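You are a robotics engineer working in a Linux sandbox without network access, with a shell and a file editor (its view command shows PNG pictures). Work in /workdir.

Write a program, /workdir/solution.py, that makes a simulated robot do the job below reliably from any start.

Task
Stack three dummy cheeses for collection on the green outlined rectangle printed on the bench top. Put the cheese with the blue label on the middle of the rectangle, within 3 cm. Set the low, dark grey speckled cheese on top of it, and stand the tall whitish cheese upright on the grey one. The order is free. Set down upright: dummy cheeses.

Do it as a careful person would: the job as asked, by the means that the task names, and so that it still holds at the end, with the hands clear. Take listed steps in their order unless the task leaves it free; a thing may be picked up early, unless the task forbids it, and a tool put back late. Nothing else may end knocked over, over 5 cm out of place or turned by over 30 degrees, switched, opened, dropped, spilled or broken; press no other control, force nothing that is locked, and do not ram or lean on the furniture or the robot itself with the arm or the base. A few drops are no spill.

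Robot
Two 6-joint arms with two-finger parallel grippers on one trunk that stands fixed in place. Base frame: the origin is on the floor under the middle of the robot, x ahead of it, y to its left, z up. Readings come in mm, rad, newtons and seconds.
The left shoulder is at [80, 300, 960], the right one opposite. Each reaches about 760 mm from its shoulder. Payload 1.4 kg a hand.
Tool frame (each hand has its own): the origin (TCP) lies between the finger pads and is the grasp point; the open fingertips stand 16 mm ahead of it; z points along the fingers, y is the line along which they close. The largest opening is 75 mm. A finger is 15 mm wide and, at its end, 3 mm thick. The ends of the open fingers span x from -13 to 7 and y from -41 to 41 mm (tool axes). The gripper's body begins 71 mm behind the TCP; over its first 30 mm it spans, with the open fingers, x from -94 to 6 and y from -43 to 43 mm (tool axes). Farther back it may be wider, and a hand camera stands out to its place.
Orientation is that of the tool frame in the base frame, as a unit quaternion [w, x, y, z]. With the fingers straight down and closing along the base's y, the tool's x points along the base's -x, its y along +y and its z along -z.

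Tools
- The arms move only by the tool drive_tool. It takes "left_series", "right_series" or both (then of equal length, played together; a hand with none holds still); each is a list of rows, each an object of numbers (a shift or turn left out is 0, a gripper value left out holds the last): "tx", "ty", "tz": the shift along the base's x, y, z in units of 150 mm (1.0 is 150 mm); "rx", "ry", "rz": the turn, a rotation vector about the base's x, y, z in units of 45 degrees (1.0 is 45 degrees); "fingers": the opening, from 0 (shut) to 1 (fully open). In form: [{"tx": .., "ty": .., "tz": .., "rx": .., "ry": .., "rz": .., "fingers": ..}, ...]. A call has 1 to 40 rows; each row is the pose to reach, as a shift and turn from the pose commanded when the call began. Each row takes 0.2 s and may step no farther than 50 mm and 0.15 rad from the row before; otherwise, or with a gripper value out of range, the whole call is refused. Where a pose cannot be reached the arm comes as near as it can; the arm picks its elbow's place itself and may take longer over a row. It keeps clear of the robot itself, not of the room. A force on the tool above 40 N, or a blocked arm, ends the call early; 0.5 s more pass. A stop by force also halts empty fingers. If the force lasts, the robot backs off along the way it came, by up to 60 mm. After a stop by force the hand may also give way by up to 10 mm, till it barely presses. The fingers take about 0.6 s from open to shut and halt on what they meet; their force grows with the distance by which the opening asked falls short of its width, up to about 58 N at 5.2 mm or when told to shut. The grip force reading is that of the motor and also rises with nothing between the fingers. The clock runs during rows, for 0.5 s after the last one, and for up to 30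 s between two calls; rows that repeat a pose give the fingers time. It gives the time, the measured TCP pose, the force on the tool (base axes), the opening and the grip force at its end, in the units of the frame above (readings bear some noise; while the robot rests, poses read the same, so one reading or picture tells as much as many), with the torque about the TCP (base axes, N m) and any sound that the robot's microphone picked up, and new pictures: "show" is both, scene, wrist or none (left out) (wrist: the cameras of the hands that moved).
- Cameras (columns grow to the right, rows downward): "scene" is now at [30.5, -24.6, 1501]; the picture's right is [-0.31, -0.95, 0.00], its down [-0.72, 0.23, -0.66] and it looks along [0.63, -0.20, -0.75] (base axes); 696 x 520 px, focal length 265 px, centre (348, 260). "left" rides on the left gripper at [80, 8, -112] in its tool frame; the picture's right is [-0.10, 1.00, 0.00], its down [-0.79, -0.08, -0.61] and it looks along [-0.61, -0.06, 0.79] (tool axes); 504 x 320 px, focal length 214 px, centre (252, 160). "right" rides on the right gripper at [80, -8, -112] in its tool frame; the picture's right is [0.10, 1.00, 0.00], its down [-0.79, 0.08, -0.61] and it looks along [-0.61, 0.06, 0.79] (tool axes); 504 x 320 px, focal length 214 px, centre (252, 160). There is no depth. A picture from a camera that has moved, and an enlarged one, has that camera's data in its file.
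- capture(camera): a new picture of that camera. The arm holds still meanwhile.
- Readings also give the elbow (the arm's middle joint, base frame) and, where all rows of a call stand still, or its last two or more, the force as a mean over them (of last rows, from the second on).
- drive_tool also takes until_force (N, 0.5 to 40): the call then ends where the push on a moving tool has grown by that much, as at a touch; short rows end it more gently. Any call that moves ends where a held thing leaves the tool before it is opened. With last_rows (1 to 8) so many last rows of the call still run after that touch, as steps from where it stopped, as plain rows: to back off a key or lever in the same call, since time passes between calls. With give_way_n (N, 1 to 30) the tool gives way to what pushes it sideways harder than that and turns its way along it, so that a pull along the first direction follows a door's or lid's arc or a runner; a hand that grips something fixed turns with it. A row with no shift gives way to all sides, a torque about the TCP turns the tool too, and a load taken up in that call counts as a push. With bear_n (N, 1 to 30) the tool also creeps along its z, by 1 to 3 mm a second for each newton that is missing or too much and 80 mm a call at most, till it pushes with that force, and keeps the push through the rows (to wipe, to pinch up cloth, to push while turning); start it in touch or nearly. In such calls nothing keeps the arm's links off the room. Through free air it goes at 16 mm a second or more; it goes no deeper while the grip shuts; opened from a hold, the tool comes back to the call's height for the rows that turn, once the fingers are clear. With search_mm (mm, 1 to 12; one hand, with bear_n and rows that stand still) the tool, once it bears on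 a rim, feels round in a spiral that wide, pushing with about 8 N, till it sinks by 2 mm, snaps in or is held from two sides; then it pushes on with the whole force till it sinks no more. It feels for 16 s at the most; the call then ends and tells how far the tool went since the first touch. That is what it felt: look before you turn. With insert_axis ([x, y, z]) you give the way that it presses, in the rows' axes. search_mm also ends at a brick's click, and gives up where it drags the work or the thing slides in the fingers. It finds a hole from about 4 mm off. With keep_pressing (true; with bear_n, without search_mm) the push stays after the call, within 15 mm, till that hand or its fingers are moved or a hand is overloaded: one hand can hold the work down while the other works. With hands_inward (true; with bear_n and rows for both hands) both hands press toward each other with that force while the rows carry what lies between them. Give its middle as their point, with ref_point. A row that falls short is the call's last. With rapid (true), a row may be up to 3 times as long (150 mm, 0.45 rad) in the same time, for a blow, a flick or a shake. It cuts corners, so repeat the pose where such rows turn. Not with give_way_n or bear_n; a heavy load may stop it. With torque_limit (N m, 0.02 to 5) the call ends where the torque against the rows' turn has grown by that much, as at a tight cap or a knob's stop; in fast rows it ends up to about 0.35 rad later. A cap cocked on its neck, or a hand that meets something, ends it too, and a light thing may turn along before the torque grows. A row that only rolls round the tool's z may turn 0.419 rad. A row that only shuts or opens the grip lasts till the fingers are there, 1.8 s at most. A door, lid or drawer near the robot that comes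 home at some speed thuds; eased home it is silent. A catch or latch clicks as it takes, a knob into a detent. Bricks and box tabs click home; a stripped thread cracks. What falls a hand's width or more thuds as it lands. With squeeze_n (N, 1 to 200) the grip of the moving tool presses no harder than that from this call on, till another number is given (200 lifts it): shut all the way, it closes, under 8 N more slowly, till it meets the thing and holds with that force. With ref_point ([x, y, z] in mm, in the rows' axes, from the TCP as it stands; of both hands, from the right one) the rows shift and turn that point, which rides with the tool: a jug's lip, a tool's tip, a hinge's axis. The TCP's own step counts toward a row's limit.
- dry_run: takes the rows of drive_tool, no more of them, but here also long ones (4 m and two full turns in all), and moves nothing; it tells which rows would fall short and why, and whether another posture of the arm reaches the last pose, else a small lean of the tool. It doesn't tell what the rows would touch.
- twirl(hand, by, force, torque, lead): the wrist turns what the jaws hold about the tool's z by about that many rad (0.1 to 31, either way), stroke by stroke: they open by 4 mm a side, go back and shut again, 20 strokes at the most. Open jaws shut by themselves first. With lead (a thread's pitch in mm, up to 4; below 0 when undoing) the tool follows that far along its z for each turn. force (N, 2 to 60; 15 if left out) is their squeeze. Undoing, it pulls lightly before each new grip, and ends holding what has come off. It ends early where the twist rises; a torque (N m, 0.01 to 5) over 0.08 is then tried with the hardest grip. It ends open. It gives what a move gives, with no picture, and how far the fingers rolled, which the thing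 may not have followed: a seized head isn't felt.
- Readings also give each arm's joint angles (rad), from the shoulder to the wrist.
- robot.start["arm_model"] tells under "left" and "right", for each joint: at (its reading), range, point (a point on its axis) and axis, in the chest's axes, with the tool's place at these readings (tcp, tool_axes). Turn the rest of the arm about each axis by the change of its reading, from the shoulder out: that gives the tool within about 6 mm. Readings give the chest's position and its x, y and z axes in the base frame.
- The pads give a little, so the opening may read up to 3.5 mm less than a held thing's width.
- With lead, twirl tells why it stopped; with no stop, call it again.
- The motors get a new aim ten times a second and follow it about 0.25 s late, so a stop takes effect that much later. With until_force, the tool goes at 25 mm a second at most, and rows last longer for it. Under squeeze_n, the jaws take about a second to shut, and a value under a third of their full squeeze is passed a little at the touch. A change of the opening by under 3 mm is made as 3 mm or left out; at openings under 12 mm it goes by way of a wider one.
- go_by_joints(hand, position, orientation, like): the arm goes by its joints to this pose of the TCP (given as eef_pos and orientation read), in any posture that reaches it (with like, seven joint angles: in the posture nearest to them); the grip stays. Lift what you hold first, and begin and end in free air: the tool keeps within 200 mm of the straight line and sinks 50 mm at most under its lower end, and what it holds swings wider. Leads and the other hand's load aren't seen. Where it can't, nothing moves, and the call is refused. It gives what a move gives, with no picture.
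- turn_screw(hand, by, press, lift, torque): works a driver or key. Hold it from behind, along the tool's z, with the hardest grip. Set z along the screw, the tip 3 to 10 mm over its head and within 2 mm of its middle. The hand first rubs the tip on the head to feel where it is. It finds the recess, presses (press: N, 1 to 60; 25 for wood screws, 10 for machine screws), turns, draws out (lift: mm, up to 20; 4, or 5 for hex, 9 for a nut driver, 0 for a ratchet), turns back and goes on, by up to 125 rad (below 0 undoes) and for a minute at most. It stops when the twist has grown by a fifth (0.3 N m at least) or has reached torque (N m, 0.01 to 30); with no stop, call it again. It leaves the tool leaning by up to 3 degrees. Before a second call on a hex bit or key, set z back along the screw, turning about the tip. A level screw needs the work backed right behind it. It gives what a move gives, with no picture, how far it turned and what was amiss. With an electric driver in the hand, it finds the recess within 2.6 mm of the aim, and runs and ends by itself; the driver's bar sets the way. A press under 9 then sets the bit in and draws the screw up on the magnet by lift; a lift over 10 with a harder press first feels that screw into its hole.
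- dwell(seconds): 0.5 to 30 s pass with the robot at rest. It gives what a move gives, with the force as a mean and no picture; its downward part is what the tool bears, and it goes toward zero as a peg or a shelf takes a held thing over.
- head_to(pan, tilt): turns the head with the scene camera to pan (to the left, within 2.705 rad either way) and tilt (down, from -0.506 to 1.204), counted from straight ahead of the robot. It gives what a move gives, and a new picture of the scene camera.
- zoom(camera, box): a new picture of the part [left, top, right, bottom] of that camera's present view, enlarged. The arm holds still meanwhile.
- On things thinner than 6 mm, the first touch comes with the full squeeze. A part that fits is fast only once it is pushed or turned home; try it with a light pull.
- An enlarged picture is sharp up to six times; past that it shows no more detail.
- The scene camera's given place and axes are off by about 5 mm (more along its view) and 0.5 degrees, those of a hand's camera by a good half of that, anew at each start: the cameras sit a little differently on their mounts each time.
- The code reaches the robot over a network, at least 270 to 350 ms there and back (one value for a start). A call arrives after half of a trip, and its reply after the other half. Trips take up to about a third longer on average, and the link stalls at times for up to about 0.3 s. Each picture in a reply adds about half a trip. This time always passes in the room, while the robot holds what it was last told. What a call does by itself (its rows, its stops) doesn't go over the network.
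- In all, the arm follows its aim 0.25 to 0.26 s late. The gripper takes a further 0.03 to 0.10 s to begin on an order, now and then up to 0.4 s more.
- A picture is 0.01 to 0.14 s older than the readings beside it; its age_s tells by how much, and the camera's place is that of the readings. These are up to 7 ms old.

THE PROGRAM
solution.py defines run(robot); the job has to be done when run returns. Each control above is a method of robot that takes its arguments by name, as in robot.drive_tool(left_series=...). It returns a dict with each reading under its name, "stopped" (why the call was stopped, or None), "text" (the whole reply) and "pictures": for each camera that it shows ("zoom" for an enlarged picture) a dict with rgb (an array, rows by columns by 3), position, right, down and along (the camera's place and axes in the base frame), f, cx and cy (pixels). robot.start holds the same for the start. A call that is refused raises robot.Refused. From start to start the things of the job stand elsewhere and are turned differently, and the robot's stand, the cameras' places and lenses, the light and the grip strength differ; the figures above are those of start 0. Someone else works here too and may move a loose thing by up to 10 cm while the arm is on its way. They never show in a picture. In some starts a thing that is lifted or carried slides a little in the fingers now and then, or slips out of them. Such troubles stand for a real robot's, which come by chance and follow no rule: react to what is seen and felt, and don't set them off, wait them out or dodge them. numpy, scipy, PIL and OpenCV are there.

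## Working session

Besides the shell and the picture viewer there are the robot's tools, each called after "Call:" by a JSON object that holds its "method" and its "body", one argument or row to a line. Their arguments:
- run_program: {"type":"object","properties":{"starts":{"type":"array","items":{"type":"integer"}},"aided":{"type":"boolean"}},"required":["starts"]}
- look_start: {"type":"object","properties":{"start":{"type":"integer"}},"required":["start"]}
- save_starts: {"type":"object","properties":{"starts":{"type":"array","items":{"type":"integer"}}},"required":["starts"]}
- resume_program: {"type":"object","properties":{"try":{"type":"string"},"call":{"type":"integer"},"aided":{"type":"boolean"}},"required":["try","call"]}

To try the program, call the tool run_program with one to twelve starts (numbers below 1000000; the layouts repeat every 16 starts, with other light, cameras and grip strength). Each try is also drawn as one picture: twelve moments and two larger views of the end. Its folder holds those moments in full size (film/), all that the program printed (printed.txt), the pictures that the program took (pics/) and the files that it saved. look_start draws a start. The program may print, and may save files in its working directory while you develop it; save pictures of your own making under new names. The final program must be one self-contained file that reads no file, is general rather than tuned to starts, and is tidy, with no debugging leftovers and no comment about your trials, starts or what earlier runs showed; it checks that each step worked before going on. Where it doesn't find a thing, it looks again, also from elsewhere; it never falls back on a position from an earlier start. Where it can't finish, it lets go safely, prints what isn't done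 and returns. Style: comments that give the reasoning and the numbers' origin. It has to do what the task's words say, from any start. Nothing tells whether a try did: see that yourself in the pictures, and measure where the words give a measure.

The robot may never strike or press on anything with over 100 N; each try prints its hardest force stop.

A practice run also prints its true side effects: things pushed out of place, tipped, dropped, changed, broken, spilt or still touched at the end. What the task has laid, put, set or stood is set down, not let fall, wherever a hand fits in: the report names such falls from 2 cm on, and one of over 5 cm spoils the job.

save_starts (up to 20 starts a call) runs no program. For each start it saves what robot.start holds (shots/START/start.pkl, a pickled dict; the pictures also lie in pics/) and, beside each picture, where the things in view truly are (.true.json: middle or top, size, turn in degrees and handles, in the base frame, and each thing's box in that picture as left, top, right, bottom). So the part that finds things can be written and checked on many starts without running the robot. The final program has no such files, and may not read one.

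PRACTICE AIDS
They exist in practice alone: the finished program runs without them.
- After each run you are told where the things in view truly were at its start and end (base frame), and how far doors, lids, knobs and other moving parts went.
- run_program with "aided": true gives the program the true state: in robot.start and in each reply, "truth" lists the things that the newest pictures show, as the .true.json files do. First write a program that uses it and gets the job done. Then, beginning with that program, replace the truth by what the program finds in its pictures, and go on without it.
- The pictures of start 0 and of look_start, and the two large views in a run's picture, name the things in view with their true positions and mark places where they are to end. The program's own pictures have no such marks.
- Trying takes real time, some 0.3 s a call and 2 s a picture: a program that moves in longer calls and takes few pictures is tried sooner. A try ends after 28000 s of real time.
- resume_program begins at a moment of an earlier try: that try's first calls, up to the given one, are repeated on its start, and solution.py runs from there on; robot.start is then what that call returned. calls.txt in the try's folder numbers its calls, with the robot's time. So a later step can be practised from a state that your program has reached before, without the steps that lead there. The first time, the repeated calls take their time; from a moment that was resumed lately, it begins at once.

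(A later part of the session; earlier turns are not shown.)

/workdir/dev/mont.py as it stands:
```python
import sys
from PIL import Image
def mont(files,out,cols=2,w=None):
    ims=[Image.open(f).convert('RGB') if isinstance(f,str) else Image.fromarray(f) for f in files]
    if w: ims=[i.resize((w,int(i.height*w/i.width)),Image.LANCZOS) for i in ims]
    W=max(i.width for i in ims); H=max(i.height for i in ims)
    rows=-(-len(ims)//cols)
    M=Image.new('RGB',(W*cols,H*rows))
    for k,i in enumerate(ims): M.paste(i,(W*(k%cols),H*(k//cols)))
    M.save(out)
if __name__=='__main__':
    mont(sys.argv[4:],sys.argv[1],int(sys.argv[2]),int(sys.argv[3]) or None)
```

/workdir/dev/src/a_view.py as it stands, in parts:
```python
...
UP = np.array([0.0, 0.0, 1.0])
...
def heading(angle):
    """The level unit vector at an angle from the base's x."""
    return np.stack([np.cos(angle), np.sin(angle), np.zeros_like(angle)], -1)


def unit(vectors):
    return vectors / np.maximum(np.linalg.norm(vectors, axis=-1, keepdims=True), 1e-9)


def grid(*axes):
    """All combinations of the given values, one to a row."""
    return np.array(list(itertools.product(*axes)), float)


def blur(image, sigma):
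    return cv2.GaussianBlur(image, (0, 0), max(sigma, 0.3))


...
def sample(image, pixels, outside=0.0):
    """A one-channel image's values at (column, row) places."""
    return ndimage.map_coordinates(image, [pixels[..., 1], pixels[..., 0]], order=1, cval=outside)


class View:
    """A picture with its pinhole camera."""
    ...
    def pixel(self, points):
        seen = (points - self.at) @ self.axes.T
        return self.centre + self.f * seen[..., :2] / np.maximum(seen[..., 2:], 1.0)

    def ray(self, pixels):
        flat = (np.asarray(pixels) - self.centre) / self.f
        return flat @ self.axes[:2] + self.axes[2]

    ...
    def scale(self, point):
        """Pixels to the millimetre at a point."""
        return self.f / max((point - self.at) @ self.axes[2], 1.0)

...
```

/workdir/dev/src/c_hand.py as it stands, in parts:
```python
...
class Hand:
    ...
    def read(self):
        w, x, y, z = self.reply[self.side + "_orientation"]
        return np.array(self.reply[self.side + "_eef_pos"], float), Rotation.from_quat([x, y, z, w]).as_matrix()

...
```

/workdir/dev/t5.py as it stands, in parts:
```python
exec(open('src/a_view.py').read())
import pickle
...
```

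Call:
{"method": "run_program", "body": {
  "starts": [1,2,3,4,5,6,7,8,9,10,14,15],
  "aided": true
}}

```text
start 1: the program ran to its end; ended at 46 s after 35 calls; force stops 0; side effects: cheese is still touched; picture: runs/006_start1/film.png
truly, at the start (base frame, mm): blue-labelled dummy cheese middle [575.0, -26.0, 948.0], turned -42.0 degrees; green pick-up mark top [615.0, -115.0, 930.0], turned -90.0 degrees; ash grey dummy cheese middle [545.0, 60.0, 947.0], turned -90.0 degrees; tall white dummy cheese middle [579.0, 165.0, 959.0], turned -109.0 degrees; top right drawer middle [679.0, 55.0, 798.0], slid to 0.0 (shut 0.0, open 380.0); second right drawer middle [679.0, 55.0, 649.0], slid to 0.0 (shut 0.0, open 380.0)
truly, at the end (base frame, mm): blue-labelled dummy cheese middle [606.0, -110.0, 949.0], turned -83.0 degrees; green pick-up mark top [615.0, -115.0, 930.0], turned -90.0 degrees; ash grey dummy cheese middle [545.0, 60.0, 947.0], turned -90.0 degrees; tall white dummy cheese middle [579.0, 165.0, 959.0], turned -109.0 degrees; top right drawer middle [679.0, 55.0, 798.0], slid to 0.0 (shut 0.0, open 380.0); reject tray middle [850.0, -100.0, 955.0], turned -90.0 degrees; undersized dummy cheese middle [850.0, -60.0, 947.0], turned -90.0 degrees; pass tray middle [850.0, 140.0, 955.0], turned -90.0 degrees; second right drawer middle [679.0, 55.0, 649.0], slid to 0.0 (shut 0.0, open 380.0); round dummy cheese middle [860.0, 185.0, 954.0], turned -90.0 degrees
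truly, parts that move: top right drawer slides from 0 (shut) to 380 (open) mm: 0 at the start, 0 to 0 on the way, 0 at the end; second right drawer slides from 0 (shut) to 380 (open) mm: 0 at the start, 0 to 0 on the way, 0 at the end
trouble the right hand ended 21 mm from its goal (no stop)

start 2: the program ran to its end; ended at 125 s after 86 calls; force stops 0; side effects: none; picture: runs/006_start2/film.png
truly, at the start (base frame, mm): blue-labelled dummy cheese middle [598.0, -17.0, 948.0], turned -167.0 degrees; green pick-up mark top [565.0, -165.0, 930.0], turned -90.0 degrees; ash grey dummy cheese middle [483.0, 4.0, 947.0], turned -45.0 degrees; tall white dummy cheese middle [537.0, 108.0, 959.0], turned -57.0 degrees; top right drawer middle [629.0, 5.0, 798.0], slid to 0.0 (shut 0.0, open 380.0)
truly, at the end (base frame, mm): blue-labelled dummy cheese middle [570.0, -164.0, 948.0], turned 179.0 degrees; green pick-up mark top [565.0, -165.0, 930.0], turned -90.0 degrees; ash grey dummy cheese middle [574.0, -162.0, 983.0], turned -68.0 degrees; tall white dummy cheese middle [580.0, -160.0, 1029.0], turned -78.0 degrees; reject tray middle [800.0, -150.0, 955.0], turned -90.0 degrees; undersized dummy cheese middle [800.0, -110.0, 947.0], turned -90.0 degrees; round dummy cheese middle [810.0, 135.0, 954.0], turned -90.0 degrees; pass tray middle [800.0, 90.0, 955.0], turned -90.0 degrees; wire rack middle [835.0, 470.0, 936.0], turned -89.0 degrees; top right drawer middle [629.0, 5.0, 798.0], slid to 0.0 (shut 0.0, open 380.0)
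truly, parts that move: top right drawer slides from 0 (shut) to 380 (open) mm: 0 at the start, 0 to 0 on the way, 0 at the end; second right drawer slides from 0 (shut) to 380 (open) mm: 0 at the start, 0 to 0 on the way, 0 at the end; third right drawer slides from 0 (shut) to 380 (open) mm: 0 at the start, 0 to 0 on the way, 0 at the end
moved tall

start 3: the program ran to its end; ended at 115 s after 83 calls; force stops 0; side effects: none; picture: runs/006_start3/film.png
truly, at the start (base frame, mm): blue-labelled dummy cheese middle [577.0, -30.0, 948.0], turned -161.0 degrees; green pick-up mark top [565.0, -165.0, 930.0], turned -90.0 degrees; ash grey dummy cheese middle [484.0, -20.0, 947.0], turned 163.0 degrees; tall white dummy cheese middle [534.0, 106.0, 959.0], turned -69.0 degrees; top right drawer middle [629.0, 5.0, 798.0], slid to 0.0 (shut 0.0, open 380.0)
truly, at the end (base frame, mm): blue-labelled dummy cheese middle [573.0, -162.0, 948.0], turned -176.0 degrees; green pick-up mark top [565.0, -165.0, 930.0], turned -90.0 degrees; ash grey dummy cheese middle [575.0, -161.0, 983.0], turned 143.0 degrees; tall white dummy cheese middle [576.0, -159.0, 1029.0], turned -94.0 degrees; reject tray middle [800.0, -150.0, 955.0], turned -90.0 degrees; undersized dummy cheese middle [800.0, -110.0, 947.0], turned -90.0 degrees; round dummy cheese middle [810.0, 135.0, 954.0], turned -90.0 degrees; pass tray middle [800.0, 90.0, 955.0], turned -90.0 degrees; wire rack middle [835.0, 470.0, 936.0], turned -89.0 degrees; top right drawer middle [629.0, 5.0, 798.0], slid to 0.0 (shut 0.0, open 380.0)
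truly, parts that move: top right drawer slides from 0 (shut) to 380 (open) mm: 0 at the start, 0 to 0 on the way, 0 at the end; second right drawer slides from 0 (shut) to 380 (open) mm: 0 at the start, 0 to 0 on the way, 0 at the end

start 4: the program ran to its end; ended at 45 s after 31 calls; force stops 0; side effects: blue-labelled dummy cheese was let fall 4 cm into its place; picture: runs/006_start4/film.png
truly, at the start (base frame, mm): blue-labelled dummy cheese middle [579.0, 113.0, 948.0], turned 90.0 degrees; green pick-up mark top [565.0, -65.0, 930.0], turned -90.0 degrees; ash grey dummy cheese middle [495.0, 110.0, 947.0], turned -90.0 degrees; tall white dummy cheese middle [528.0, 223.0, 959.0], turned -161.0 degrees; top right drawer middle [629.0, 105.0, 798.0], slid to 0.0 (shut 0.0, open 380.0); second right drawer middle [629.0, 105.0, 649.0], slid to 0.0 (shut 0.0, open 380.0)
truly, at the end (base frame, mm): blue-labelled dummy cheese middle [596.0, 102.0, 948.0], turned 84.0 degrees; green pick-up mark top [565.0, -65.0, 930.0], turned -90.0 degrees; ash grey dummy cheese middle [495.0, 110.0, 947.0], turned -90.0 degrees; tall white dummy cheese middle [528.0, 223.0, 959.0], turned -161.0 degrees; top right drawer middle [629.0, 105.0, 798.0], slid to 0.0 (shut 0.0, open 380.0); undersized dummy cheese middle [800.0, -10.0, 947.0], turned -90.0 degrees; reject tray middle [800.0, -50.0, 955.0], turned -90.0 degrees; pass tray middle [800.0, 190.0, 955.0], turned -90.0 degrees; round dummy cheese middle [810.0, 235.0, 954.0], turned -90.0 degrees; second right drawer middle [629.0, 105.0, 649.0], slid to 0.0 (shut 0.0, open 380.0); suction cup middle [980.0, 160.0, 949.0], turned -90.0 degrees; suction cup middle [960.0, 240.0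, 949.0], turned -90.0 degrees; flat orange dummy cheese middle [900.0, 350.0, 944.0], turned -90.0 degrees
truly, parts that move: top right drawer slides from 0 (shut) to 380 (open) mm: 0 at the start, 0 to 0 on the way, 0 at the end; second right drawer slides from 0 (shut) to 380 (open) mm: 0 at the start, 0 to 0 on the way, 0 at the end
STOP stopped in row 5 (left hand): the held thing left the tool; the commanded pose is now the measured one
trouble the left hand ended 112 mm from its goal (stopped in row 5 (left hand): the held thing left the tool; the commanded pose is now the measured one)

start 5: the program ran to its end; ended at 45 s after 33 calls; force stops 0; side effects: none; picture: runs/006_start5/film.png
truly, at the start (base frame, mm): blue-labelled dummy cheese middle [600.0, 69.0, 948.0], turned -90.0 degrees; green pick-up mark top [565.0, -65.0, 930.0], turned -90.0 degrees; ash grey dummy cheese middle [479.0, 78.0, 947.0], turned -75.0 degrees; tall white dummy cheese middle [550.0, 190.0, 959.0], turned -90.0 degrees; top right drawer middle [629.0, 105.0, 798.0], slid to 0.0 (shut 0.0, open 380.0); second right drawer middle [629.0, 105.0, 649.0], slid to 0.0 (shut 0.0, open 380.0)
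truly, at the end (base frame, mm): blue-labelled dummy cheese middle [603.0, 71.0, 948.0], turned -89.0 degrees; green pick-up mark top [565.0, -65.0, 930.0], turned -90.0 degrees; ash grey dummy cheese middle [479.0, 78.0, 947.0], turned -75.0 degrees; tall white dummy cheese middle [550.0, 190.0, 959.0], turned -90.0 degrees; top right drawer middle [629.0, 105.0, 798.0], slid to 0.0 (shut 0.0, open 380.0); undersized dummy cheese middle [800.0, -10.0, 947.0], turned -90.0 degrees; reject tray middle [800.0, -50.0, 955.0], turned -90.0 degrees; pass tray middle [800.0, 190.0, 955.0], turned -90.0 degrees; round dummy cheese middle [810.0, 235.0, 954.0], turned -90.0 degrees; second right drawer middle [629.0, 105.0, 649.0], slid to 0.0 (shut 0.0, open 380.0); suction cup middle [980.0, 160.0, 949.0], turned -90.0 degrees; suction cup middle [960.0, 240.0, 949.0], turned -90.0 degrees; flat orange dummy cheese middle [900.0, 350.0, 944.0], turned -90.0 degrees
truly, parts that move: top right drawer slides from 0 (shut) to 380 (open) mm: 0 at the start, 0 to 0 on the way, 0 at the end; second right drawer slides from 0 (shut) to 380 (open) mm: 0 at the start, 0 to 0 on the way, 0 at the end
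STOP stopped in row 4 (left hand): the held thing left the tool; the commanded pose is now the measured one
trouble the left hand ended 102 mm from its goal (stopped in row 4 (left hand): the held thing left the tool; the commanded pose is now the measured one)

start 6: the program ran to its end; ended at 127 s after 89 calls; force stops 0; side effects: none; picture: runs/006_start6/film.png
truly, at the start (base frame, mm): blue-labelled dummy cheese middle [511.0, -110.0, 948.0], turned 13.0 degrees; green pick-up mark top [565.0, -165.0, 930.0], turned -90.0 degrees; ash grey dummy cheese middle [532.0, 0.0, 947.0], turned -18.0 degrees; tall white dummy cheese middle [550.0, 90.0, 959.0], turned -90.0 degrees; top right drawer middle [629.0, 5.0, 798.0], slid to 0.0 (shut 0.0, open 380.0)
truly, at the end (base frame, mm): blue-labelled dummy cheese middle [568.0, -165.0, 948.0], turned 6.0 degrees; green pick-up mark top [565.0, -165.0, 930.0], turned -90.0 degrees; ash grey dummy cheese middle [568.0, -166.0, 983.0], turned 18.0 degrees; tall white dummy cheese middle [568.0, -166.0, 1029.0], turned -113.0 degrees; reject tray middle [800.0, -150.0, 955.0], turned -90.0 degrees; undersized dummy cheese middle [800.0, -110.0, 947.0], turned -90.0 degrees; round dummy cheese middle [810.0, 135.0, 954.0], turned -90.0 degrees; pass tray middle [800.0, 90.0, 955.0], turned -90.0 degrees; wire rack middle [835.0, 470.0, 936.0], turned -89.0 degrees; top right drawer middle [629.0, 5.0, 798.0], slid to 0.0 (shut 0.0, open 380.0)
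truly, parts that move: top right drawer slides from 0 (shut) to 380 (open) mm: 0 at the start, 0 to 0 on the way, 0 at the end; second right drawer slides from 0 (shut) to 380 (open) mm: 0 at the start, 0 to 0 on the way, 0 at the end
moved grey

start 7: the program ran to its end; ended at 243 s after 178 calls; force stops 0; side effects: grey cheese tipped; picture: runs/006_start7/film.png
truly, at the start (base frame, mm): blue-labelled dummy cheese middle [621.0, 34.0, 948.0], turned 35.0 degrees; green pick-up mark top [615.0, -115.0, 930.0], turned -90.0 degrees; ash grey dummy cheese middle [531.0, 32.0, 947.0], turned -171.0 degrees; tall white dummy cheese middle [594.0, 161.0, 959.0], turned 71.0 degrees; top right drawer middle [679.0, 55.0, 798.0], slid to 0.0 (shut 0.0, open 380.0); second right drawer middle [679.0, 55.0, 649.0], slid to 0.0 (shut 0.0, open 380.0)
truly, at the end (base frame, mm): blue-labelled dummy cheese middle [618.0, -111.0, 948.0], turned 9.0 degrees; green pick-up mark top [615.0, -115.0, 930.0], turned -90.0 degrees; ash grey dummy cheese middle [655.0, -218.0, 947.0], turned -129.0 degrees; tall white dummy cheese middle [645.0, -218.0, 993.0], turned 33.0 degrees; round dummy cheese middle [860.0, 185.0, 954.0], turned -90.0 degrees
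truly, parts that move: top right drawer slides from 0 (shut) to 380 (open) mm: 0 at the start, 0 to 0 on the way, 0 at the end; second right drawer slides from 0 (shut) to 380 (open) mm: 0 at the start, 0 to 0 on the way, 0 at the end

start 8: the program ran to its end; ended at 85 s after 56 calls; force stops 0; side effects: grey cheese is still touched; picture: runs/006_start8/film.png
truly, at the start (base frame, mm): blue-labelled dummy cheese middle [576.0, 68.0, 948.0], turned 101.0 degrees; green pick-up mark top [565.0, -65.0, 930.0], turned -90.0 degrees; ash grey dummy cheese middle [495.0, 110.0, 947.0], turned -90.0 degrees; tall white dummy cheese middle [521.0, 216.0, 959.0], turned -144.0 degrees; top right drawer middle [629.0, 105.0, 798.0], slid to 0.0 (shut 0.0, open 380.0); second right drawer middle [629.0, 105.0, 649.0], slid to 0.0 (shut 0.0, open 380.0)
truly, at the end (base frame, mm): blue-labelled dummy cheese middle [583.0, -122.0, 948.0], turned 54.0 degrees; green pick-up mark top [565.0, -65.0, 930.0], turned -90.0 degrees; ash grey dummy cheese middle [565.0, -69.0, 978.0], turned -110.0 degrees; tall white dummy cheese middle [521.0, 216.0, 959.0], turned -144.0 degrees; reject tray middle [800.0, -50.0, 955.0], turned -90.0 degrees; undersized dummy cheese middle [800.0, -10.0, 947.0], turned -90.0 degrees; top right drawer middle [629.0, 105.0, 798.0], slid to 0.0 (shut 0.0, open 380.0); pass tray middle [800.0, 190.0, 955.0], turned -90.0 degrees; second right drawer middle [629.0, 105.0, 649.0], slid to 0.0 (shut 0.0, open 380.0); round dummy cheese middle [810.0, 235.0, 954.0], turned -90.0 degrees
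truly, parts that move: top right drawer slides from 0 (shut) to 380 (open) mm: 0 at the start, 0 to 0 on the way, 0 at the end; second right drawer slides from 0 (shut) to 380 (open) mm: 0 at the start, 0 to 0 on the way, 0 at the end
trouble the right hand ended 24 mm from its goal (no stop)

start 9: the program ran to its end; ended at 120 s after 85 calls; force stops 0; side effects: none; picture: runs/006_start9/film.png
truly, at the start (base frame, mm): blue-labelled dummy cheese middle [557.0, -49.0, 948.0], turned -180.0 degrees; green pick-up mark top [565.0, -165.0, 930.0], turned -90.0 degrees; ash grey dummy cheese middle [476.0, -28.0, 947.0], turned 79.0 degrees; tall white dummy cheese middle [550.0, 90.0, 959.0], turned -90.0 degrees; top right drawer middle [629.0, 5.0, 798.0], slid to 0.0 (shut 0.0, open 380.0)
truly, at the end (base frame, mm): blue-labelled dummy cheese middle [573.0, -163.0, 948.0], turned -172.0 degrees; green pick-up mark top [565.0, -165.0, 930.0], turned -90.0 degrees; ash grey dummy cheese middle [578.0, -160.0, 983.0], turned 62.0 degrees; tall white dummy cheese middle [583.0, -157.0, 1029.0], turned -113.0 degrees; reject tray middle [800.0, -150.0, 955.0], turned -90.0 degrees; undersized dummy cheese middle [800.0, -110.0, 947.0], turned -90.0 degrees; round dummy cheese middle [810.0, 135.0, 954.0], turned -90.0 degrees; pass tray middle [800.0, 90.0, 955.0], turned -90.0 degrees; wire rack middle [835.0, 470.0, 936.0], turned -89.0 degrees; top right drawer middle [629.0, 5.0, 798.0], slid to 0.0 (shut 0.0, open 380.0)
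truly, parts that move: top right drawer slides from 0 (shut) to 380 (open) mm: 0 at the start, 0 to 0 on the way, 0 at the end; second right drawer slides from 0 (shut) to 380 (open) mm: 0 at the start, 0 to 0 on the way, 0 at the end

start 10: the program ran to its end; ended at 120 s after 88 calls; force stops 0; side effects: none; picture: runs/006_start10/film.png
truly, at the start (base frame, mm): blue-labelled dummy cheese middle [608.0, 88.0, 948.0], turned 126.0 degrees; green pick-up mark top [565.0, -65.0, 930.0], turned -90.0 degrees; ash grey dummy cheese middle [503.0, 99.0, 947.0], turned -90.0 degrees; tall white dummy cheese middle [550.0, 190.0, 959.0], turned -90.0 degrees; top right drawer middle [629.0, 105.0, 798.0], slid to 0.0 (shut 0.0, open 380.0); second right drawer middle [629.0, 105.0, 649.0], slid to 0.0 (shut 0.0, open 380.0)
truly, at the end (base frame, mm): blue-labelled dummy cheese middle [568.0, -66.0, 948.0], turned 122.0 degrees; green pick-up mark top [565.0, -65.0, 930.0], turned -90.0 degrees; ash grey dummy cheese middle [574.0, -65.0, 983.0], turned -106.0 degrees; tall white dummy cheese middle [571.0, -63.0, 1029.0], turned -113.0 degrees; round dummy cheese middle [810.0, 235.0, 954.0], turned -90.0 degrees; pass tray middle [800.0, 190.0, 955.0], turned -90.0 degrees; top right drawer middle [629.0, 105.0, 798.0], slid to 0.0 (shut 0.0, open 380.0); reject tray middle [800.0, -50.0, 955.0], turned -90.0 degrees
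truly, parts that move: top right drawer slides from 0 (shut) to 380 (open) mm: 0 at the start, 0 to 0 on the way, 0 at the end; second right drawer slides from 0 (shut) to 380 (open) mm: 0 at the start, 0 to 0 on the way, 0 at the end

start 14: the program ran to its end; ended at 139 s after 92 calls; force stops 0; side effects: none; picture: runs/006_start14/film.png
truly, at the start (base frame, mm): blue-labelled dummy cheese middle [538.0, -76.0, 948.0], turned -159.0 degrees; green pick-up mark top [424.0, -163.0, 930.0], turned -135.0 degrees; ash grey dummy cheese middle [472.0, 4.0, 947.0], turned 63.0 degrees; tall white dummy cheese middle [594.0, 28.0, 959.0], turned -135.0 degrees; reject tray middle [601.0, -318.0, 955.0], turned -135.0 degrees; undersized dummy cheese middle [629.0, -290.0, 947.0], turned -135.0 degrees; top right drawer middle [590.0, -88.0, 798.0], slid to 0.0 (shut 0.0, open 380.0)
truly, at the end (base frame, mm): blue-labelled dummy cheese middle [431.0, -161.0, 948.0], turned 169.0 degrees; green pick-up mark top [424.0, -163.0, 930.0], turned -135.0 degrees; ash grey dummy cheese middle [437.0, -159.0, 983.0], turned 48.0 degrees; tall white dummy cheese middle [439.0, -160.0, 1029.0], turned -159.0 degrees; reject tray middle [601.0, -318.0, 955.0], turned -135.0 degrees; undersized dummy cheese middle [629.0, -290.0, 947.0], turned -135.0 degrees; pass tray middle [771.0, -149.0, 955.0], turned -135.0 degrees; top right drawer middle [590.0, -88.0, 798.0], slid to 0.0 (shut 0.0, open 380.0); round dummy cheese middle [810.0, -124.0, 954.0], turned -135.0 degrees; emergency stop middle [772.0, -567.0, 1023.0], slid to 0.0 (shut 0.0, open 7.0); scan button middle [826.0, -522.0, 1000.0], slid to -0.0 (shut 0.0, open 4.0); suction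 cup middle [877.0, -297.0, 949.0], turned -135.0 degrees
truly, parts that move: top right drawer slides from 0 (shut) to 380 (open) mm: 0 at the start, 0 to 0 on the way, 0 at the end; emergency stop slides from 0 (shut) to 7 (open) mm: 0 at the start, 0 to 0 on the way, 0 at the end; scan button slides from 0 (shut) to 4 (open) mm: -0 at the start, -0 to -0 on the way, -0 at the end; second right drawer slides from 0 (shut) to 380 (open) mm: 0 at the start, 0 to 0 on the way, 0 at the end
moved late blue

start 15: the program ran to its end; ended at 142 s after 102 calls; force stops 0; side effects: grey cheese tipped; tall cheese is still touched; picture: runs/006_start15/film.png
truly, at the start (base frame, mm): blue-labelled dummy cheese middle [544.0, -27.0, 948.0], turned -6.0 degrees; green pick-up mark top [615.0, -115.0, 930.0], turned -90.0 degrees; ash grey dummy cheese middle [533.0, 60.0, 947.0], turned -90.0 degrees; tall white dummy cheese middle [588.0, 140.0, 959.0], turned -90.0 degrees; top right drawer middle [679.0, 55.0, 798.0], slid to 0.0 (shut 0.0, open 380.0); second right drawer middle [679.0, 55.0, 649.0], slid to 0.0 (shut 0.0, open 380.0)
truly, at the end (base frame, mm): blue-labelled dummy cheese middle [621.0, -114.0, 948.0], turned -47.0 degrees; green pick-up mark top [615.0, -115.0, 930.0], turned -90.0 degrees; ash grey dummy cheese middle [691.0, -222.0, 947.0], turned 179.0 degrees; tall white dummy cheese middle [615.0, -108.0, 1000.0], turned -112.0 degrees; reject tray middle [838.0, -100.0, 955.0], turned -90.0 degrees; undersized dummy cheese middle [838.0, -60.0, 947.0], turned -90.0 degrees; top right drawer middle [679.0, 55.0, 798.0], slid to 0.0 (shut 0.0, open 380.0); pass tray middle [838.0, 140.0, 955.0], turned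 -90.0 degrees; round dummy cheese middle [848.0, 185.0, 954.0], turned -90.0 degrees; second right drawer middle [679.0, 55.0, 649.0], slid to 0.0 (shut 0.0, open 380.0)
truly, parts that move: top right drawer slides from 0 (shut) to 380 (open) mm: 0 at the start, 0 to 0 on the way, 0 at the end; second right drawer slides from 0 (shut) to 380 (open) mm: 0 at the start, 0 to 0 on the way, 0 at the end
trouble the right hand ended 27 mm from its goal (no stop)
```

```bash
cd /workdir; for s in 4 5; do echo == $s; tail -n 4 runs/006_start$s/notes.txt; done; echo == 7; grep -v -e stage -e pre -e near runs/006_start7/notes.txt | grep -A9 '^grey' | head -22; echo == 15;  grep -A14 '^grey' runs/006_start15/notes.txt | head -15; echo == 8; grep -A14 '^grey' runs/006_start8/notes.txt; grep result runs/006_start8/notes.txt; echo == 1; tail -n 7 runs/006_start1/notes.txt; grep MOVED runs/006*/notes.txt
```

```text
== 4
blue left [573.51 110.11 953.37  -0.18   0.84] [560.06 -67.93 953.37  -0.63   0.84]
  pre blue rel [ 77.8   0.1 -74. ] tilt 0 open 75.0 [-2.2, 1.1, -0.6] trim [0. 0. 0.]
  near blue rel [ 33.4  -0.2 -35.1] tilt 0 open 75.0 [-5.9, 2.3, -2.3] trim [ 3.  -0.3  0.1]
  lift blue rel [-1.9 -2.6 -7.7] tilt 1 open 57.0 [-4.5, 1.6, -3.2] trim [ 3.  -0.3  0.1]
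== 5
blue left [590.8   74.46 950.96  -0.58   0.84] [556.46 -59.71 950.96  -0.45   0.84]
  pre blue rel [ 77.8  -1.7 -68.7] tilt 0 open 75.2 [-4.2, 2.1, -0.9] trim [0. 0. 0.]
  near blue rel [ 31.3  -0.1 -35.7] tilt 0 open 75.2 [4.7, -1.8, 2.1] trim [ 2.7 -0.2 -0.7]
  lift blue rel [-1.5  2.1 -5.4] tilt 1 open 57.6 [-11.6, 4.5, -3.7] trim [ 4.1 -2.  -1.1]
== 7
grey right [541.16  32.71 942.55   0.6    0.8 ] [ 627.26 -110.23  978.55    0.32    0.8 ]
  lift grey rel [-1.7 -3.3 -7.9] tilt 1 open 59.2 [-5.2, -4.8, -3.5] trim [ 1.8  3.9 -0.2]
  over grey rel [-1.6  0.8 -6.6] tilt 1 open 59.2 [-7.8, -3.4, -3.0] trim [ 1.8  3.9 -0.2]
  down [6.1 2.6 0.8] None
  after grey rel [ 65.4   4.6 -72.6] tilt 0 open 75.1 [9.2, 4.1, 4.0] trim [ 3.4 -0.5  0. ]
  result [ 4.  7. 53.]
direct False
tall left [604.07 161.75 955.55  -0.25   0.8 ] [565.26  85.76 955.55  -0.4    0.8 ]
  lift tall rel [-2.2  4.8 -9.2] tilt 1 open 48.2 [-7.0, 2.4, -3.9] trim [ 2.8 -2.6 -0.6]
  over tall rel [ -2.1   2.8 -10. ] tilt 1 open 48.2 [6.3, -1.6, 1.4] trim [ 2.8 -2.6 -0.6]
== 15
grey right [536.05  60.66 953.43   0.65   0.8 ] [ 623.29 -113.73  989.43    0.32    0.8 ]
  pre grey rel [ 75.5   2.3 -74.3] tilt 0 open 74.7 [-3.4, -3.2, -1.8] trim [0. 0. 0.]
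  near grey rel [ 31.4   0.6 -38.4] tilt 0 open 74.7 [-4.3, -4.2, -1.8] trim [1.4 2.8 0.8]
  lift grey rel [-1.2 -1.5 -4.2] tilt 2 open 59.2 [-8.7, -6.8, -4.3] trim [-0.6  0.7 -5. ]
  over grey rel [-3.4  3.3 -3.6] tilt 1 open 59.2 [9.3, 2.7, 2.8] trim [-0.6  0.7 -5. ]
  stage 9 [ 4.7 -1.2  6.9]
  stage 4 [ 2.2 -0.5  4.5]
  down [ 7.1  1.8 -0.6] None
  after grey rel [ 62.1   4.6 -70.9] tilt 0 open 75.1 [6.1, 2.0, 3.7] trim [ 6.3 -1.1  0. ]
  result [ 9.  2. 53.]
direct False
tall left [591.4  140.42 966.43  -0.29   0.8 ] [557.28  85.3  966.43  -0.41   0.8 ]
  pre tall rel [ 77.5  -3.6 -73.9] tilt 0 open 75.1 [-3.8, 2.0, -2.0] trim [0. 0. 0.]
  near tall rel [ 32.4   0.7 -33.9] tilt 0 open 75.1 [1.3, 1.4, 1.0] trim [-0.4 -2.  -1.2]
  lift tall rel [-0.7 -3.2 -8.2] tilt 1 open 48.8 [-7.6, 1.8, -2.8] trim [ 2.4 -2.1 -2. ]
== 8
grey right [504.6  118.15 943.49   0.75   0.8 ] [576.95 -56.7  979.49   0.44   0.8 ]
  pre grey rel [ 75.    2.2 -78.1] tilt 0 open 75.0 [-3.1, -3.2, -2.1] trim [0. 0. 0.]
  near grey rel [ 31.7   0.8 -37.2] tilt 0 open 75.0 [-8.6, -8.4, -2.8] trim [ 2.4  2.6 -1.2]
  lift grey rel [ -1.3  -9.  -10.4] tilt 2 open 60.5 [4.2, 3.6, 1.2] trim [ -3.8  -4.  -12. ]
  result [ 2.  0. 18.]
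== 1
right True [ 458.8  -166.95 1106.96    0.32    0.58] twist [2.4 2.2 0.8] drift [ 2.8 -0.4 -1.1] mount [ 1.5   0.75 -0.75]
left True [ 451.07   11.51 1090.96   -0.64    0.64] twist [-1.3 -2.9  1.9] drift [-0.5 -3.8 10.6] mount [1.5  4.25 1.5 ]
direct True
blue right [580.31 -24.05 953.96   1.01   0.8 ] [ 620.07 -113.16  953.96    0.32    0.8 ]
  pre blue rel [ 74.6   2.5 -76.4] tilt 0 open 75.0 [-8.5, -2.1, -3.2] trim [0. 0. 0.]
  near blue rel [ 33.5   0.1 -35.1] tilt 0 open 75.0 [-12.6, -3.5, -4.0] trim [ 3.   1.8 -2.6]
  lift blue rel [-3.4 -3.2 -5.6] tilt 3 open 57.7 [-6.8, -3.6, -3.4] trim [ -3.4   1.3 -10.5]
runs/006_start14/notes.txt:MOVED late [-64.00978715  -2.78337007   0.        ]
runs/006_start2/notes.txt:MOVED [-48.51764642 -58.57506283   0.        ]
runs/006_start6/notes.txt:MOVED [ 11.72319205 -73.04496402   0.        ]
```

```bash
cd /workdir/dev; cat > data.py <<'E'
import pickle,glob,numpy as np
np.set_printoptions(suppress=True,precision=2,linewidth=200)
def mkview(View,d):
    v=View.__new__(View); v.__dict__.update(d); v.rgb=d['rgb'].astype(np.float32); return v
def load(pat='006_start*'):
    out=[]
    for f in sorted(glob.glob(f'/workdir/runs/{pat}/log.pkl'),key=lambda f:int(f.split('start')[1].split('/')[0])):
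        for l in pickle.load(open(f,'rb')):
            l['start']=int(f.split('start')[1].split('/')[0]); out.append(l)
    return out
E
python3 - <<'E'
from data import *
from mont import mont
L=load()
ims=[l['view']['rgb'] for l in L if l['tag']=='wide' and l['start'] in (3,4,5,10,14,15)]
mont(ims,'../pics/a.png',3,500)
ims=[[l for l in L if l['tag']=='pre' and l['start']==s][-1]['view']['rgb'][::-1,::-1] for s in (1,2,3,4,5,6,7,8,9,10,14,15)]
mont(ims,'../pics/b.png',4,370)
E
```

```text
(no output)
```

View /workdir/pics/a.png

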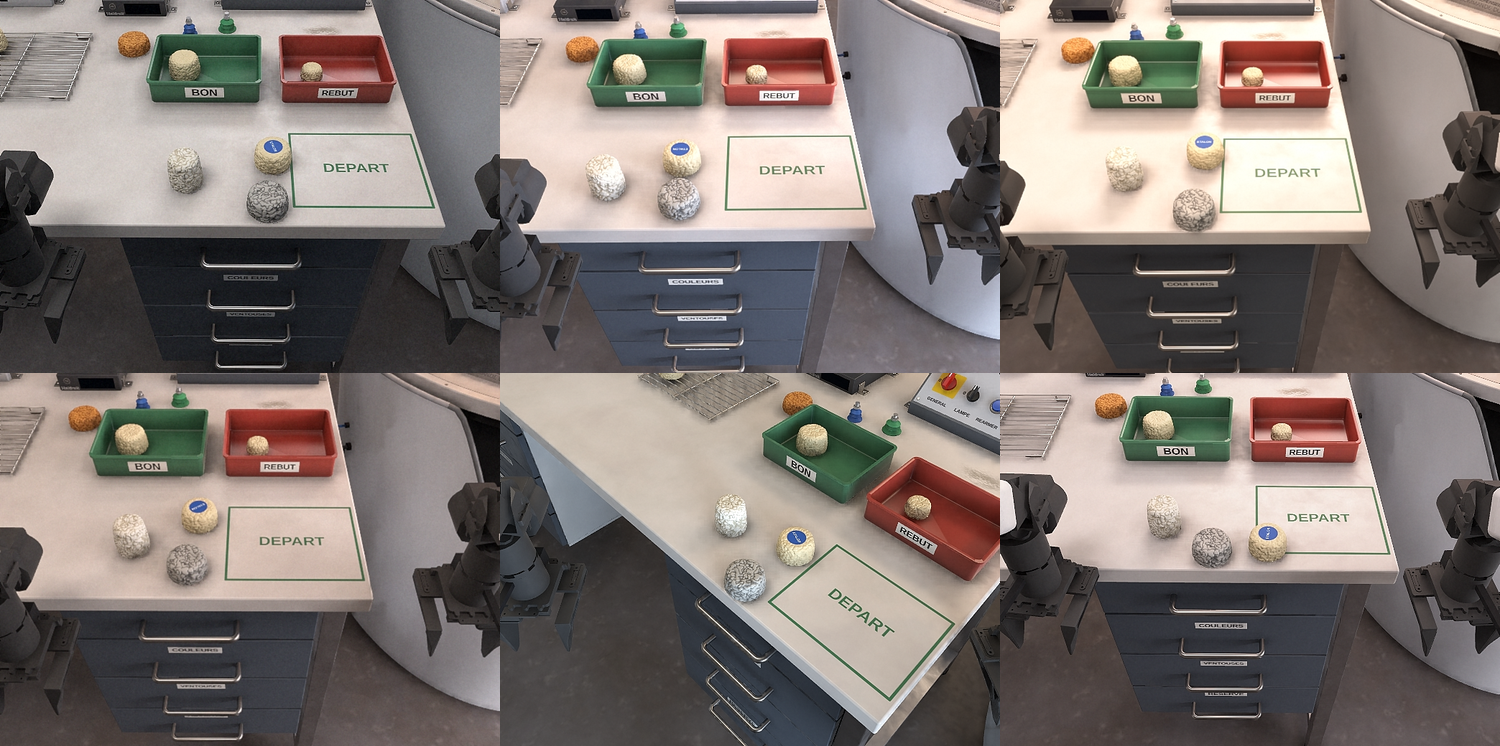

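View /workdir/pics/b.png

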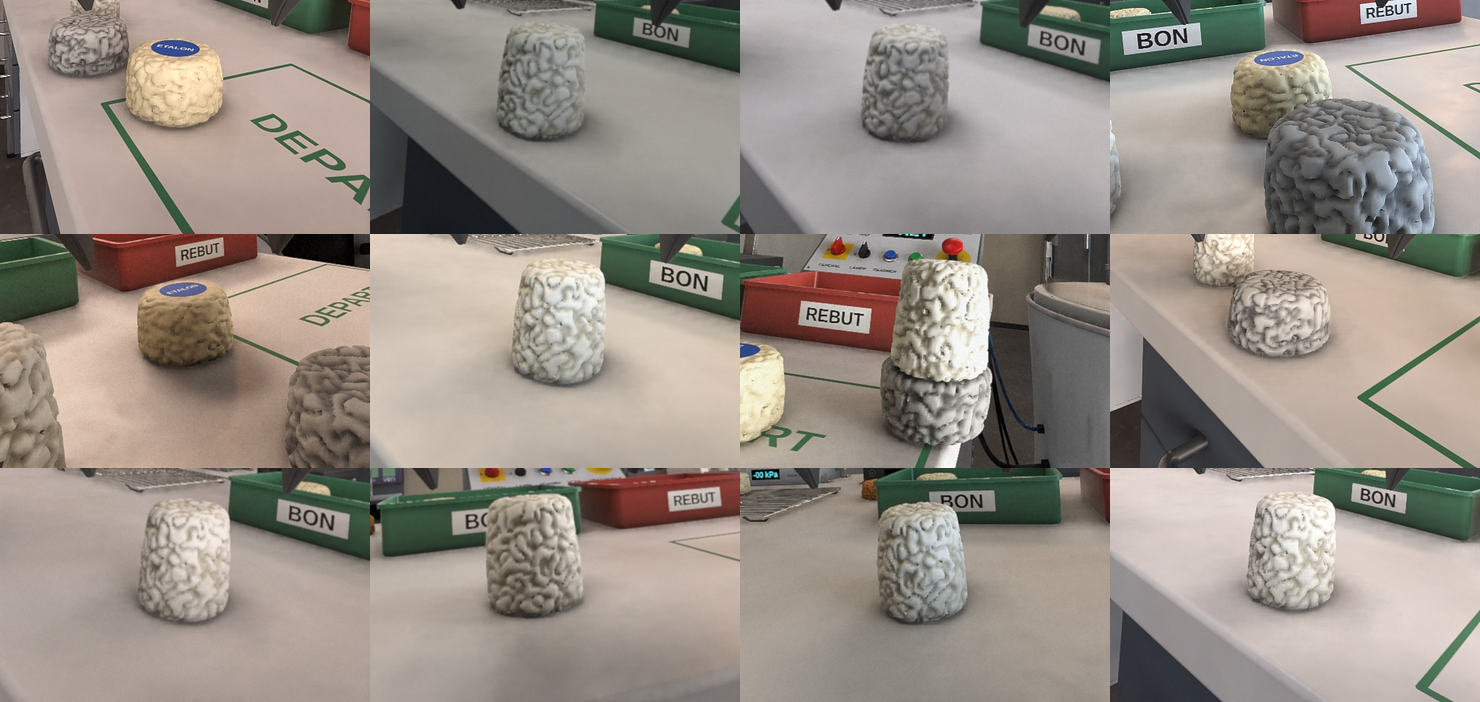

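```bash
cd /workdir/dev; cat > t6.py <<'E'
exec(open('src/a_view.py').read())
from data import *
from mont import mont
from scipy.optimize import minimize
NORM=heading(np.linspace(0,2*np.pi,64,endpoint=False))[:,:2]
def surf(R,H,taper,n,m):
    t=np.sin(np.linspace(-np.pi/2,np.pi/2,17)); t[0]=-.999;t[-1]=.999
    r=R*(1-taper*t)*(1-np.abs(t)**n)**(1/m)
    return (r[:,None,None]*heading(np.linspace(0,2*np.pi,32,endpoint=False))+t[:,None,None]*H/2*UP).reshape(-1,3)
def rim(v,P,K=64):
    px=v.pixel(P); hull=px[cv2.convexHull(px.astype(np.float32),returnPoints=False)[:,0]]
    hull=np.r_[hull,hull[:1]]; s=np.r_[0,np.cumsum(np.linalg.norm(np.diff(hull,axis=0),axis=1))]
    q=np.linspace(0,s[-1],K,endpoint=False); p=np.c_[np.interp(q,s,hull[:,0]),np.interp(q,s,hull[:,1])]
    return p,unit(np.roll(p,-1,0)-np.roll(p,1,0))[:,::-1]*[1,-1]
def edges(v,sc):
    light=np.log(v.rgb+15); L=blur(light,max(.8,.35*sc))
    g=np.sqrt(sum((np.gradient(L,axis=a)**2).mean(-1) for a in (0,1)))*sc
    return g
ST=np.arange(-14,14.01,.25)
def profiles(v,g,p,n,sc):
    t=n[:,::-1]*[1,-1]
    pr=np.mean([sample(g,p[:,None]+sc*(ST[:,None]*n[:,None]+k*t[:,None])) for k in (-.8,0,.8)],0)
    pr=np.log(pr+.01)
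    out=ndimage.uniform_filter1d(pr,10,axis=1)[:,np.minimum(np.arange(len(ST))+11,len(ST)-1)]
    return np.tanh(np.maximum(pr-out,0)/1.5)
def fit(v,g,P,c):
    sc=v.scale(c); ray=unit(c-v.at); a=unit(np.cross(ray,UP)); B=np.array([a,np.cross(ray,a),ray])
    for steps,ds in ((np.arange(-10,10.1,.7),np.arange(-.06,.061,.02)),(np.arange(-1,1.1,.25),np.arange(-.03,.031,.005))):
        p,n=rim(v,c+P); E=profiles(v,g,p,n,sc)
        S=grid(steps,steps,ds*np.linalg.norm(c-v.at))@B
        P3=v.at+v.ray(p)*v.f/v.scale(c)
        off=((v.pixel(P3+S[:,None])-p)*n).sum(-1)/sc
        q=ndimage.map_coordinates(E,[np.broadcast_to(np.arange(len(p)),off.shape),(off-ST[0])/.25],order=1).mean(1)
        c=c+S[q.argmax()]
    return c,q.max()
if __name__=='__main__':
  L=load(); ims=[]
  for k,x in (('blue',[29,36,.05,4,4]),('grey',[30,34,.05,4,4]),('tall',[24.5,58,.08,6,6])):
    D=[]
    for l in L:
        if (l['tag'] in('pre','near') and l['kind']==k) or (l['tag']=='group' and l['true'][k][2]<975 and np.linalg.norm(l['true']['grey']-l['true']['blue'])>50):
            if l['tilt'][k]>3: continue
            v=mkview(View,l['view']); c=l['true'][k]; D.append([v,edges(v,v.scale(c)),c,c,0,l['tag']])
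    for it in range(3):
        P=surf(*x)
        for d in D: d[3],d[4]=fit(d[0],d[1],P,d[2])
        ratio={t:np.array([np.linalg.norm(d[2]-d[0].at)/np.linalg.norm(d[3]-d[0].at) for d in D if d[5]==t]) for t in ('pre','near','group')}
        print(k,np.round(x,3),{t:(len(r),np.median(r).round(3),r.std().round(3)) for t,r in ratio.items()},np.percentile([d[4] for d in D],[0,10,50]))
        if it==2: break
        pre=[]
        for d in D:
            sc=d[0].scale(d[3]); p,n=rim(d[0],d[3]+P); pre.append((n,(d[0].pixel(d[3]+P)@n.T).max(0),profiles(d[0],d[1],p,n,sc),sc))
        def f(y):
            P=surf(*(y*[1,1,.03,1,1])); t=0
            for d,(n,h,E,sc) in zip(D,pre):
                off=((d[0].pixel(d[3]+P)@n.T).max(0)-h)/sc
                t-=ndimage.map_coordinates(E,[np.arange(len(n)),(off-ST[0])/.25],order=1).mean()
            return t
        x=minimize(f,np.array(x)/[1,1,.03,1,1],method='Nelder-Mead',options=dict(maxfev=200)).x*[1,1,.03,1,1]
        x[:2]*=np.median(np.r_[ratio['pre'],ratio['near']])
    for d in sorted(D,key=lambda d:d[4])[:2]+[d for d in D if d[5]=='near'][2:4]:
        im=d[0].rgb.astype(np.uint8).copy(); p=rim(d[0],d[3]+P)[0]
        for u in p: cv2.circle(im,tuple(np.rint(u).astype(int).tolist()),1,(255,0,0),-1)
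        r=int(45*d[0].scale(d[3])); ims.append(cv2.resize(cv2.getRectSubPix(im,(2*r,2*r),tuple(p.mean(0))),(260,260)))
  mont(ims,'../pics/a.png',6)
E
time python3 t6.py | sed 's/np.float64//g'
```

```text
blue [29.   36.    0.05  4.    4.  ] {'pre': (14, (1.058), (0.021)), 'near': (14, (1.054), (0.023)), 'group': (25, (1.058), (0.016))} [0.37 0.42 0.48]
blue [30.08 38.37  0.05  5.92  2.9 ] {'pre': (14, (1.008), (0.027)), 'near': (14, (1.015), (0.03)), 'group': (25, (1.005), (0.022))} [0.4  0.45 0.52]
blue [30.17 38.86  0.05  7.08  2.61] {'pre': (14, (1.01), (0.028)), 'near': (14, (1.01), (0.033)), 'group': (25, (0.995), (0.021))} [0.42 0.45 0.53]
grey [30.   34.    0.05  4.    4.  ] {'pre': (10, (1.044), (0.016)), 'near': (9, (1.051), (0.025)), 'group': (22, (1.047), (0.017))} [0.4  0.46 0.53]
grey [30.99 36.23  0.05  5.39  3.05] {'pre': (10, (1.012), (0.034)), 'near': (9, (1.019), (0.023)), 'group': (22, (1.01), (0.017))} [0.44 0.49 0.56]
grey [31.21 36.27  0.06  5.13  4.78] {'pre': (10, (1.023), (0.028)), 'near': (9, (1.014), (0.025)), 'group': (22, (1.0), (0.014))} [0.48 0.51 0.59]
tall [24.5  58.    0.08  6.    6.  ] {'pre': (13, (1.069), (0.011)), 'near': (12, (1.068), (0.033)), 'group': (22, (1.064), (0.011))} [0.38 0.51 0.63]
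tall [25.99 61.99  0.07  7.71  5.39] {'pre': (13, (1.003), (0.007)), 'near': (12, (1.01), (0.025)), 'group': (22, (1.0), (0.01))} [0.48 0.56 0.63]
tall [26.08 62.57  0.06  9.    5.13] {'pre': (13, (0.998), (0.007)), 'near': (12, (1.0), (0.027)), 'group': (22, (0.99), (0.011))} [0.5  0.55 0.63]
real	0m27.361s
user	0m25.985s
sys	0m1.477s
```

View /workdir/pics/a.png

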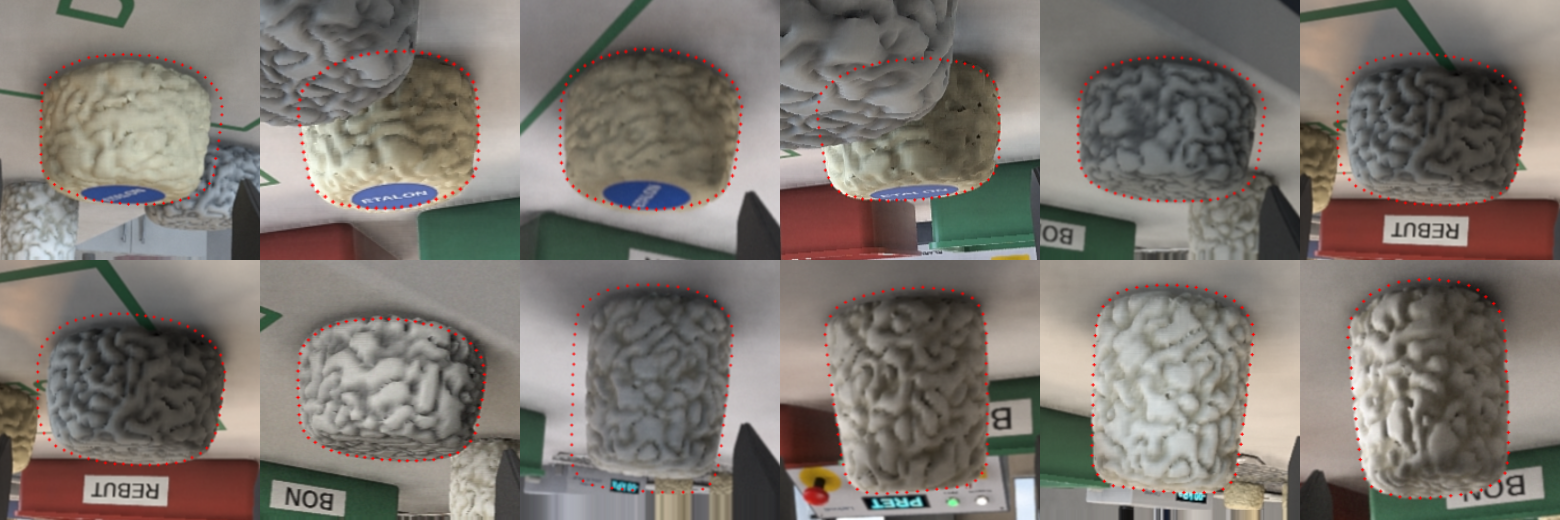

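```bash
cd /workdir/dev; python3 - <<'E'
s=open('t6.py').read()
a=s.index('def edges'); b=s.index('def fit(')
s=s[:a]+'''import sys
CH,EPS,PW=map(float,sys.argv[1:4]) if len(sys.argv)>3 else (3,.03,2)
def edges(v,sc):
    light=np.log(v.rgb+15); g=light.mean(-1,keepdims=True)
    return blur(g+CH*(light-g),max(.8,.35*sc))
ST=np.arange(-16,16.01,.25)
def profiles(v,g,p,n,sc):
    t=n[:,::-1]*[1,-1]
    def rm(q): return cv2.remap(g,q.astype(np.float32),None,cv2.INTER_LINEAR,borderMode=cv2.BORDER_REPLICATE)
    pr=np.mean([rm(p[:,None]+sc*(ST[:,None]*n[:,None]+k*t[:,None])) for k in (-1,-.5,0,.5,1)],0)
    pr=np.sqrt((ndimage.gaussian_filter1d(pr,1,axis=1,order=1)**2).mean(-1))*4
    out=ndimage.uniform_filter1d(pr,11,axis=1)[:,np.minimum(np.arange(len(ST))+12,len(ST)-1)]
    peak=pr/(ndimage.maximum_filter1d(pr,9,axis=1)+1e-6)
    return peak**PW*np.maximum(pr-out,0)/(pr+out+EPS)
'''+s[b:]
s=s.replace("P=surf(*(y*[1,1,.03,1,1])); t=0","y[1]=x[1]; P=surf(*(y*[1,1,.03,1,1])); t=0").replace("        x=minimize(","        H=x[1]; x=minimize(").replace("        x[:2]*=np.median(np.r_[ratio['pre'],ratio['near']])","        x[1]=H; x[0]*=np.median(np.r_[ratio['pre'],ratio['near']])").replace("range(3):\n        P","range(5):\n        P").replace("if it==2: break","if it==4: break").replace("        print(k,","        if it==4: print(k,")
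open('t6.py','w').write(s)
E
for a in "1 .03 2" "3 .06 4" "3 .03 3"; do echo $a; python3 t6.py $a | sed 's/np.float64//g'; done
```

```text
1 .03 2
blue [30.58 36.    0.05  4.    4.  ] {'pre': (14, (1.0), (0.042)), 'near': (14, (0.993), (0.044)), 'group': (25, (0.98), (0.039))} [0.23 0.25 0.29]
grey [31.22 34.    0.05  4.    4.  ] {'pre': (10, (1.002), (0.029)), 'near': (9, (1.0), (0.032)), 'group': (22, (0.98), (0.034))} [0.2  0.29 0.32]
tall [26.19 58.    0.08  6.    6.  ] {'pre': (13, (1.005), (0.029)), 'near': (12, (1.0), (0.02)), 'group': (22, (1.0), (0.019))} [0.23 0.29 0.33]
3 .06 4
blue [30.34 36.    0.05  4.    4.  ] {'pre': (14, (1.0), (0.039)), 'near': (14, (1.0), (0.035)), 'group': (25, (0.98), (0.007))} [0.2  0.22 0.26]
grey [31.22 34.    0.05  4.    4.  ] {'pre': (10, (1.005), (0.027)), 'near': (9, (1.0), (0.026)), 'group': (22, (0.99), (0.031))} [0.15 0.22 0.24]
tall [26.18 58.    0.08  6.    6.  ] {'pre': (13, (0.998), (0.029)), 'near': (12, (1.0), (0.019)), 'group': (22, (1.0), (0.017))} [0.17 0.21 0.24]
3 .03 3
blue [30.21 36.    0.05  4.    4.  ] {'pre': (14, (1.0), (0.033)), 'near': (14, (1.002), (0.034)), 'group': (25, (0.99), (0.022))} [0.24 0.26 0.32]
grey [31.21 34.    0.05  4.    4.  ] {'pre': (10, (1.002), (0.028)), 'near': (9, (1.0), (0.026)), 'group': (22, (0.988), (0.031))} [0.18 0.26 0.29]
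tall [26.2  58.    0.07  6.    6.53] {'pre': (13, (1.003), (0.032)), 'near': (12, (1.0), (0.016)), 'group': (22, (0.995), (0.023))} [0.21 0.27 0.32]
```

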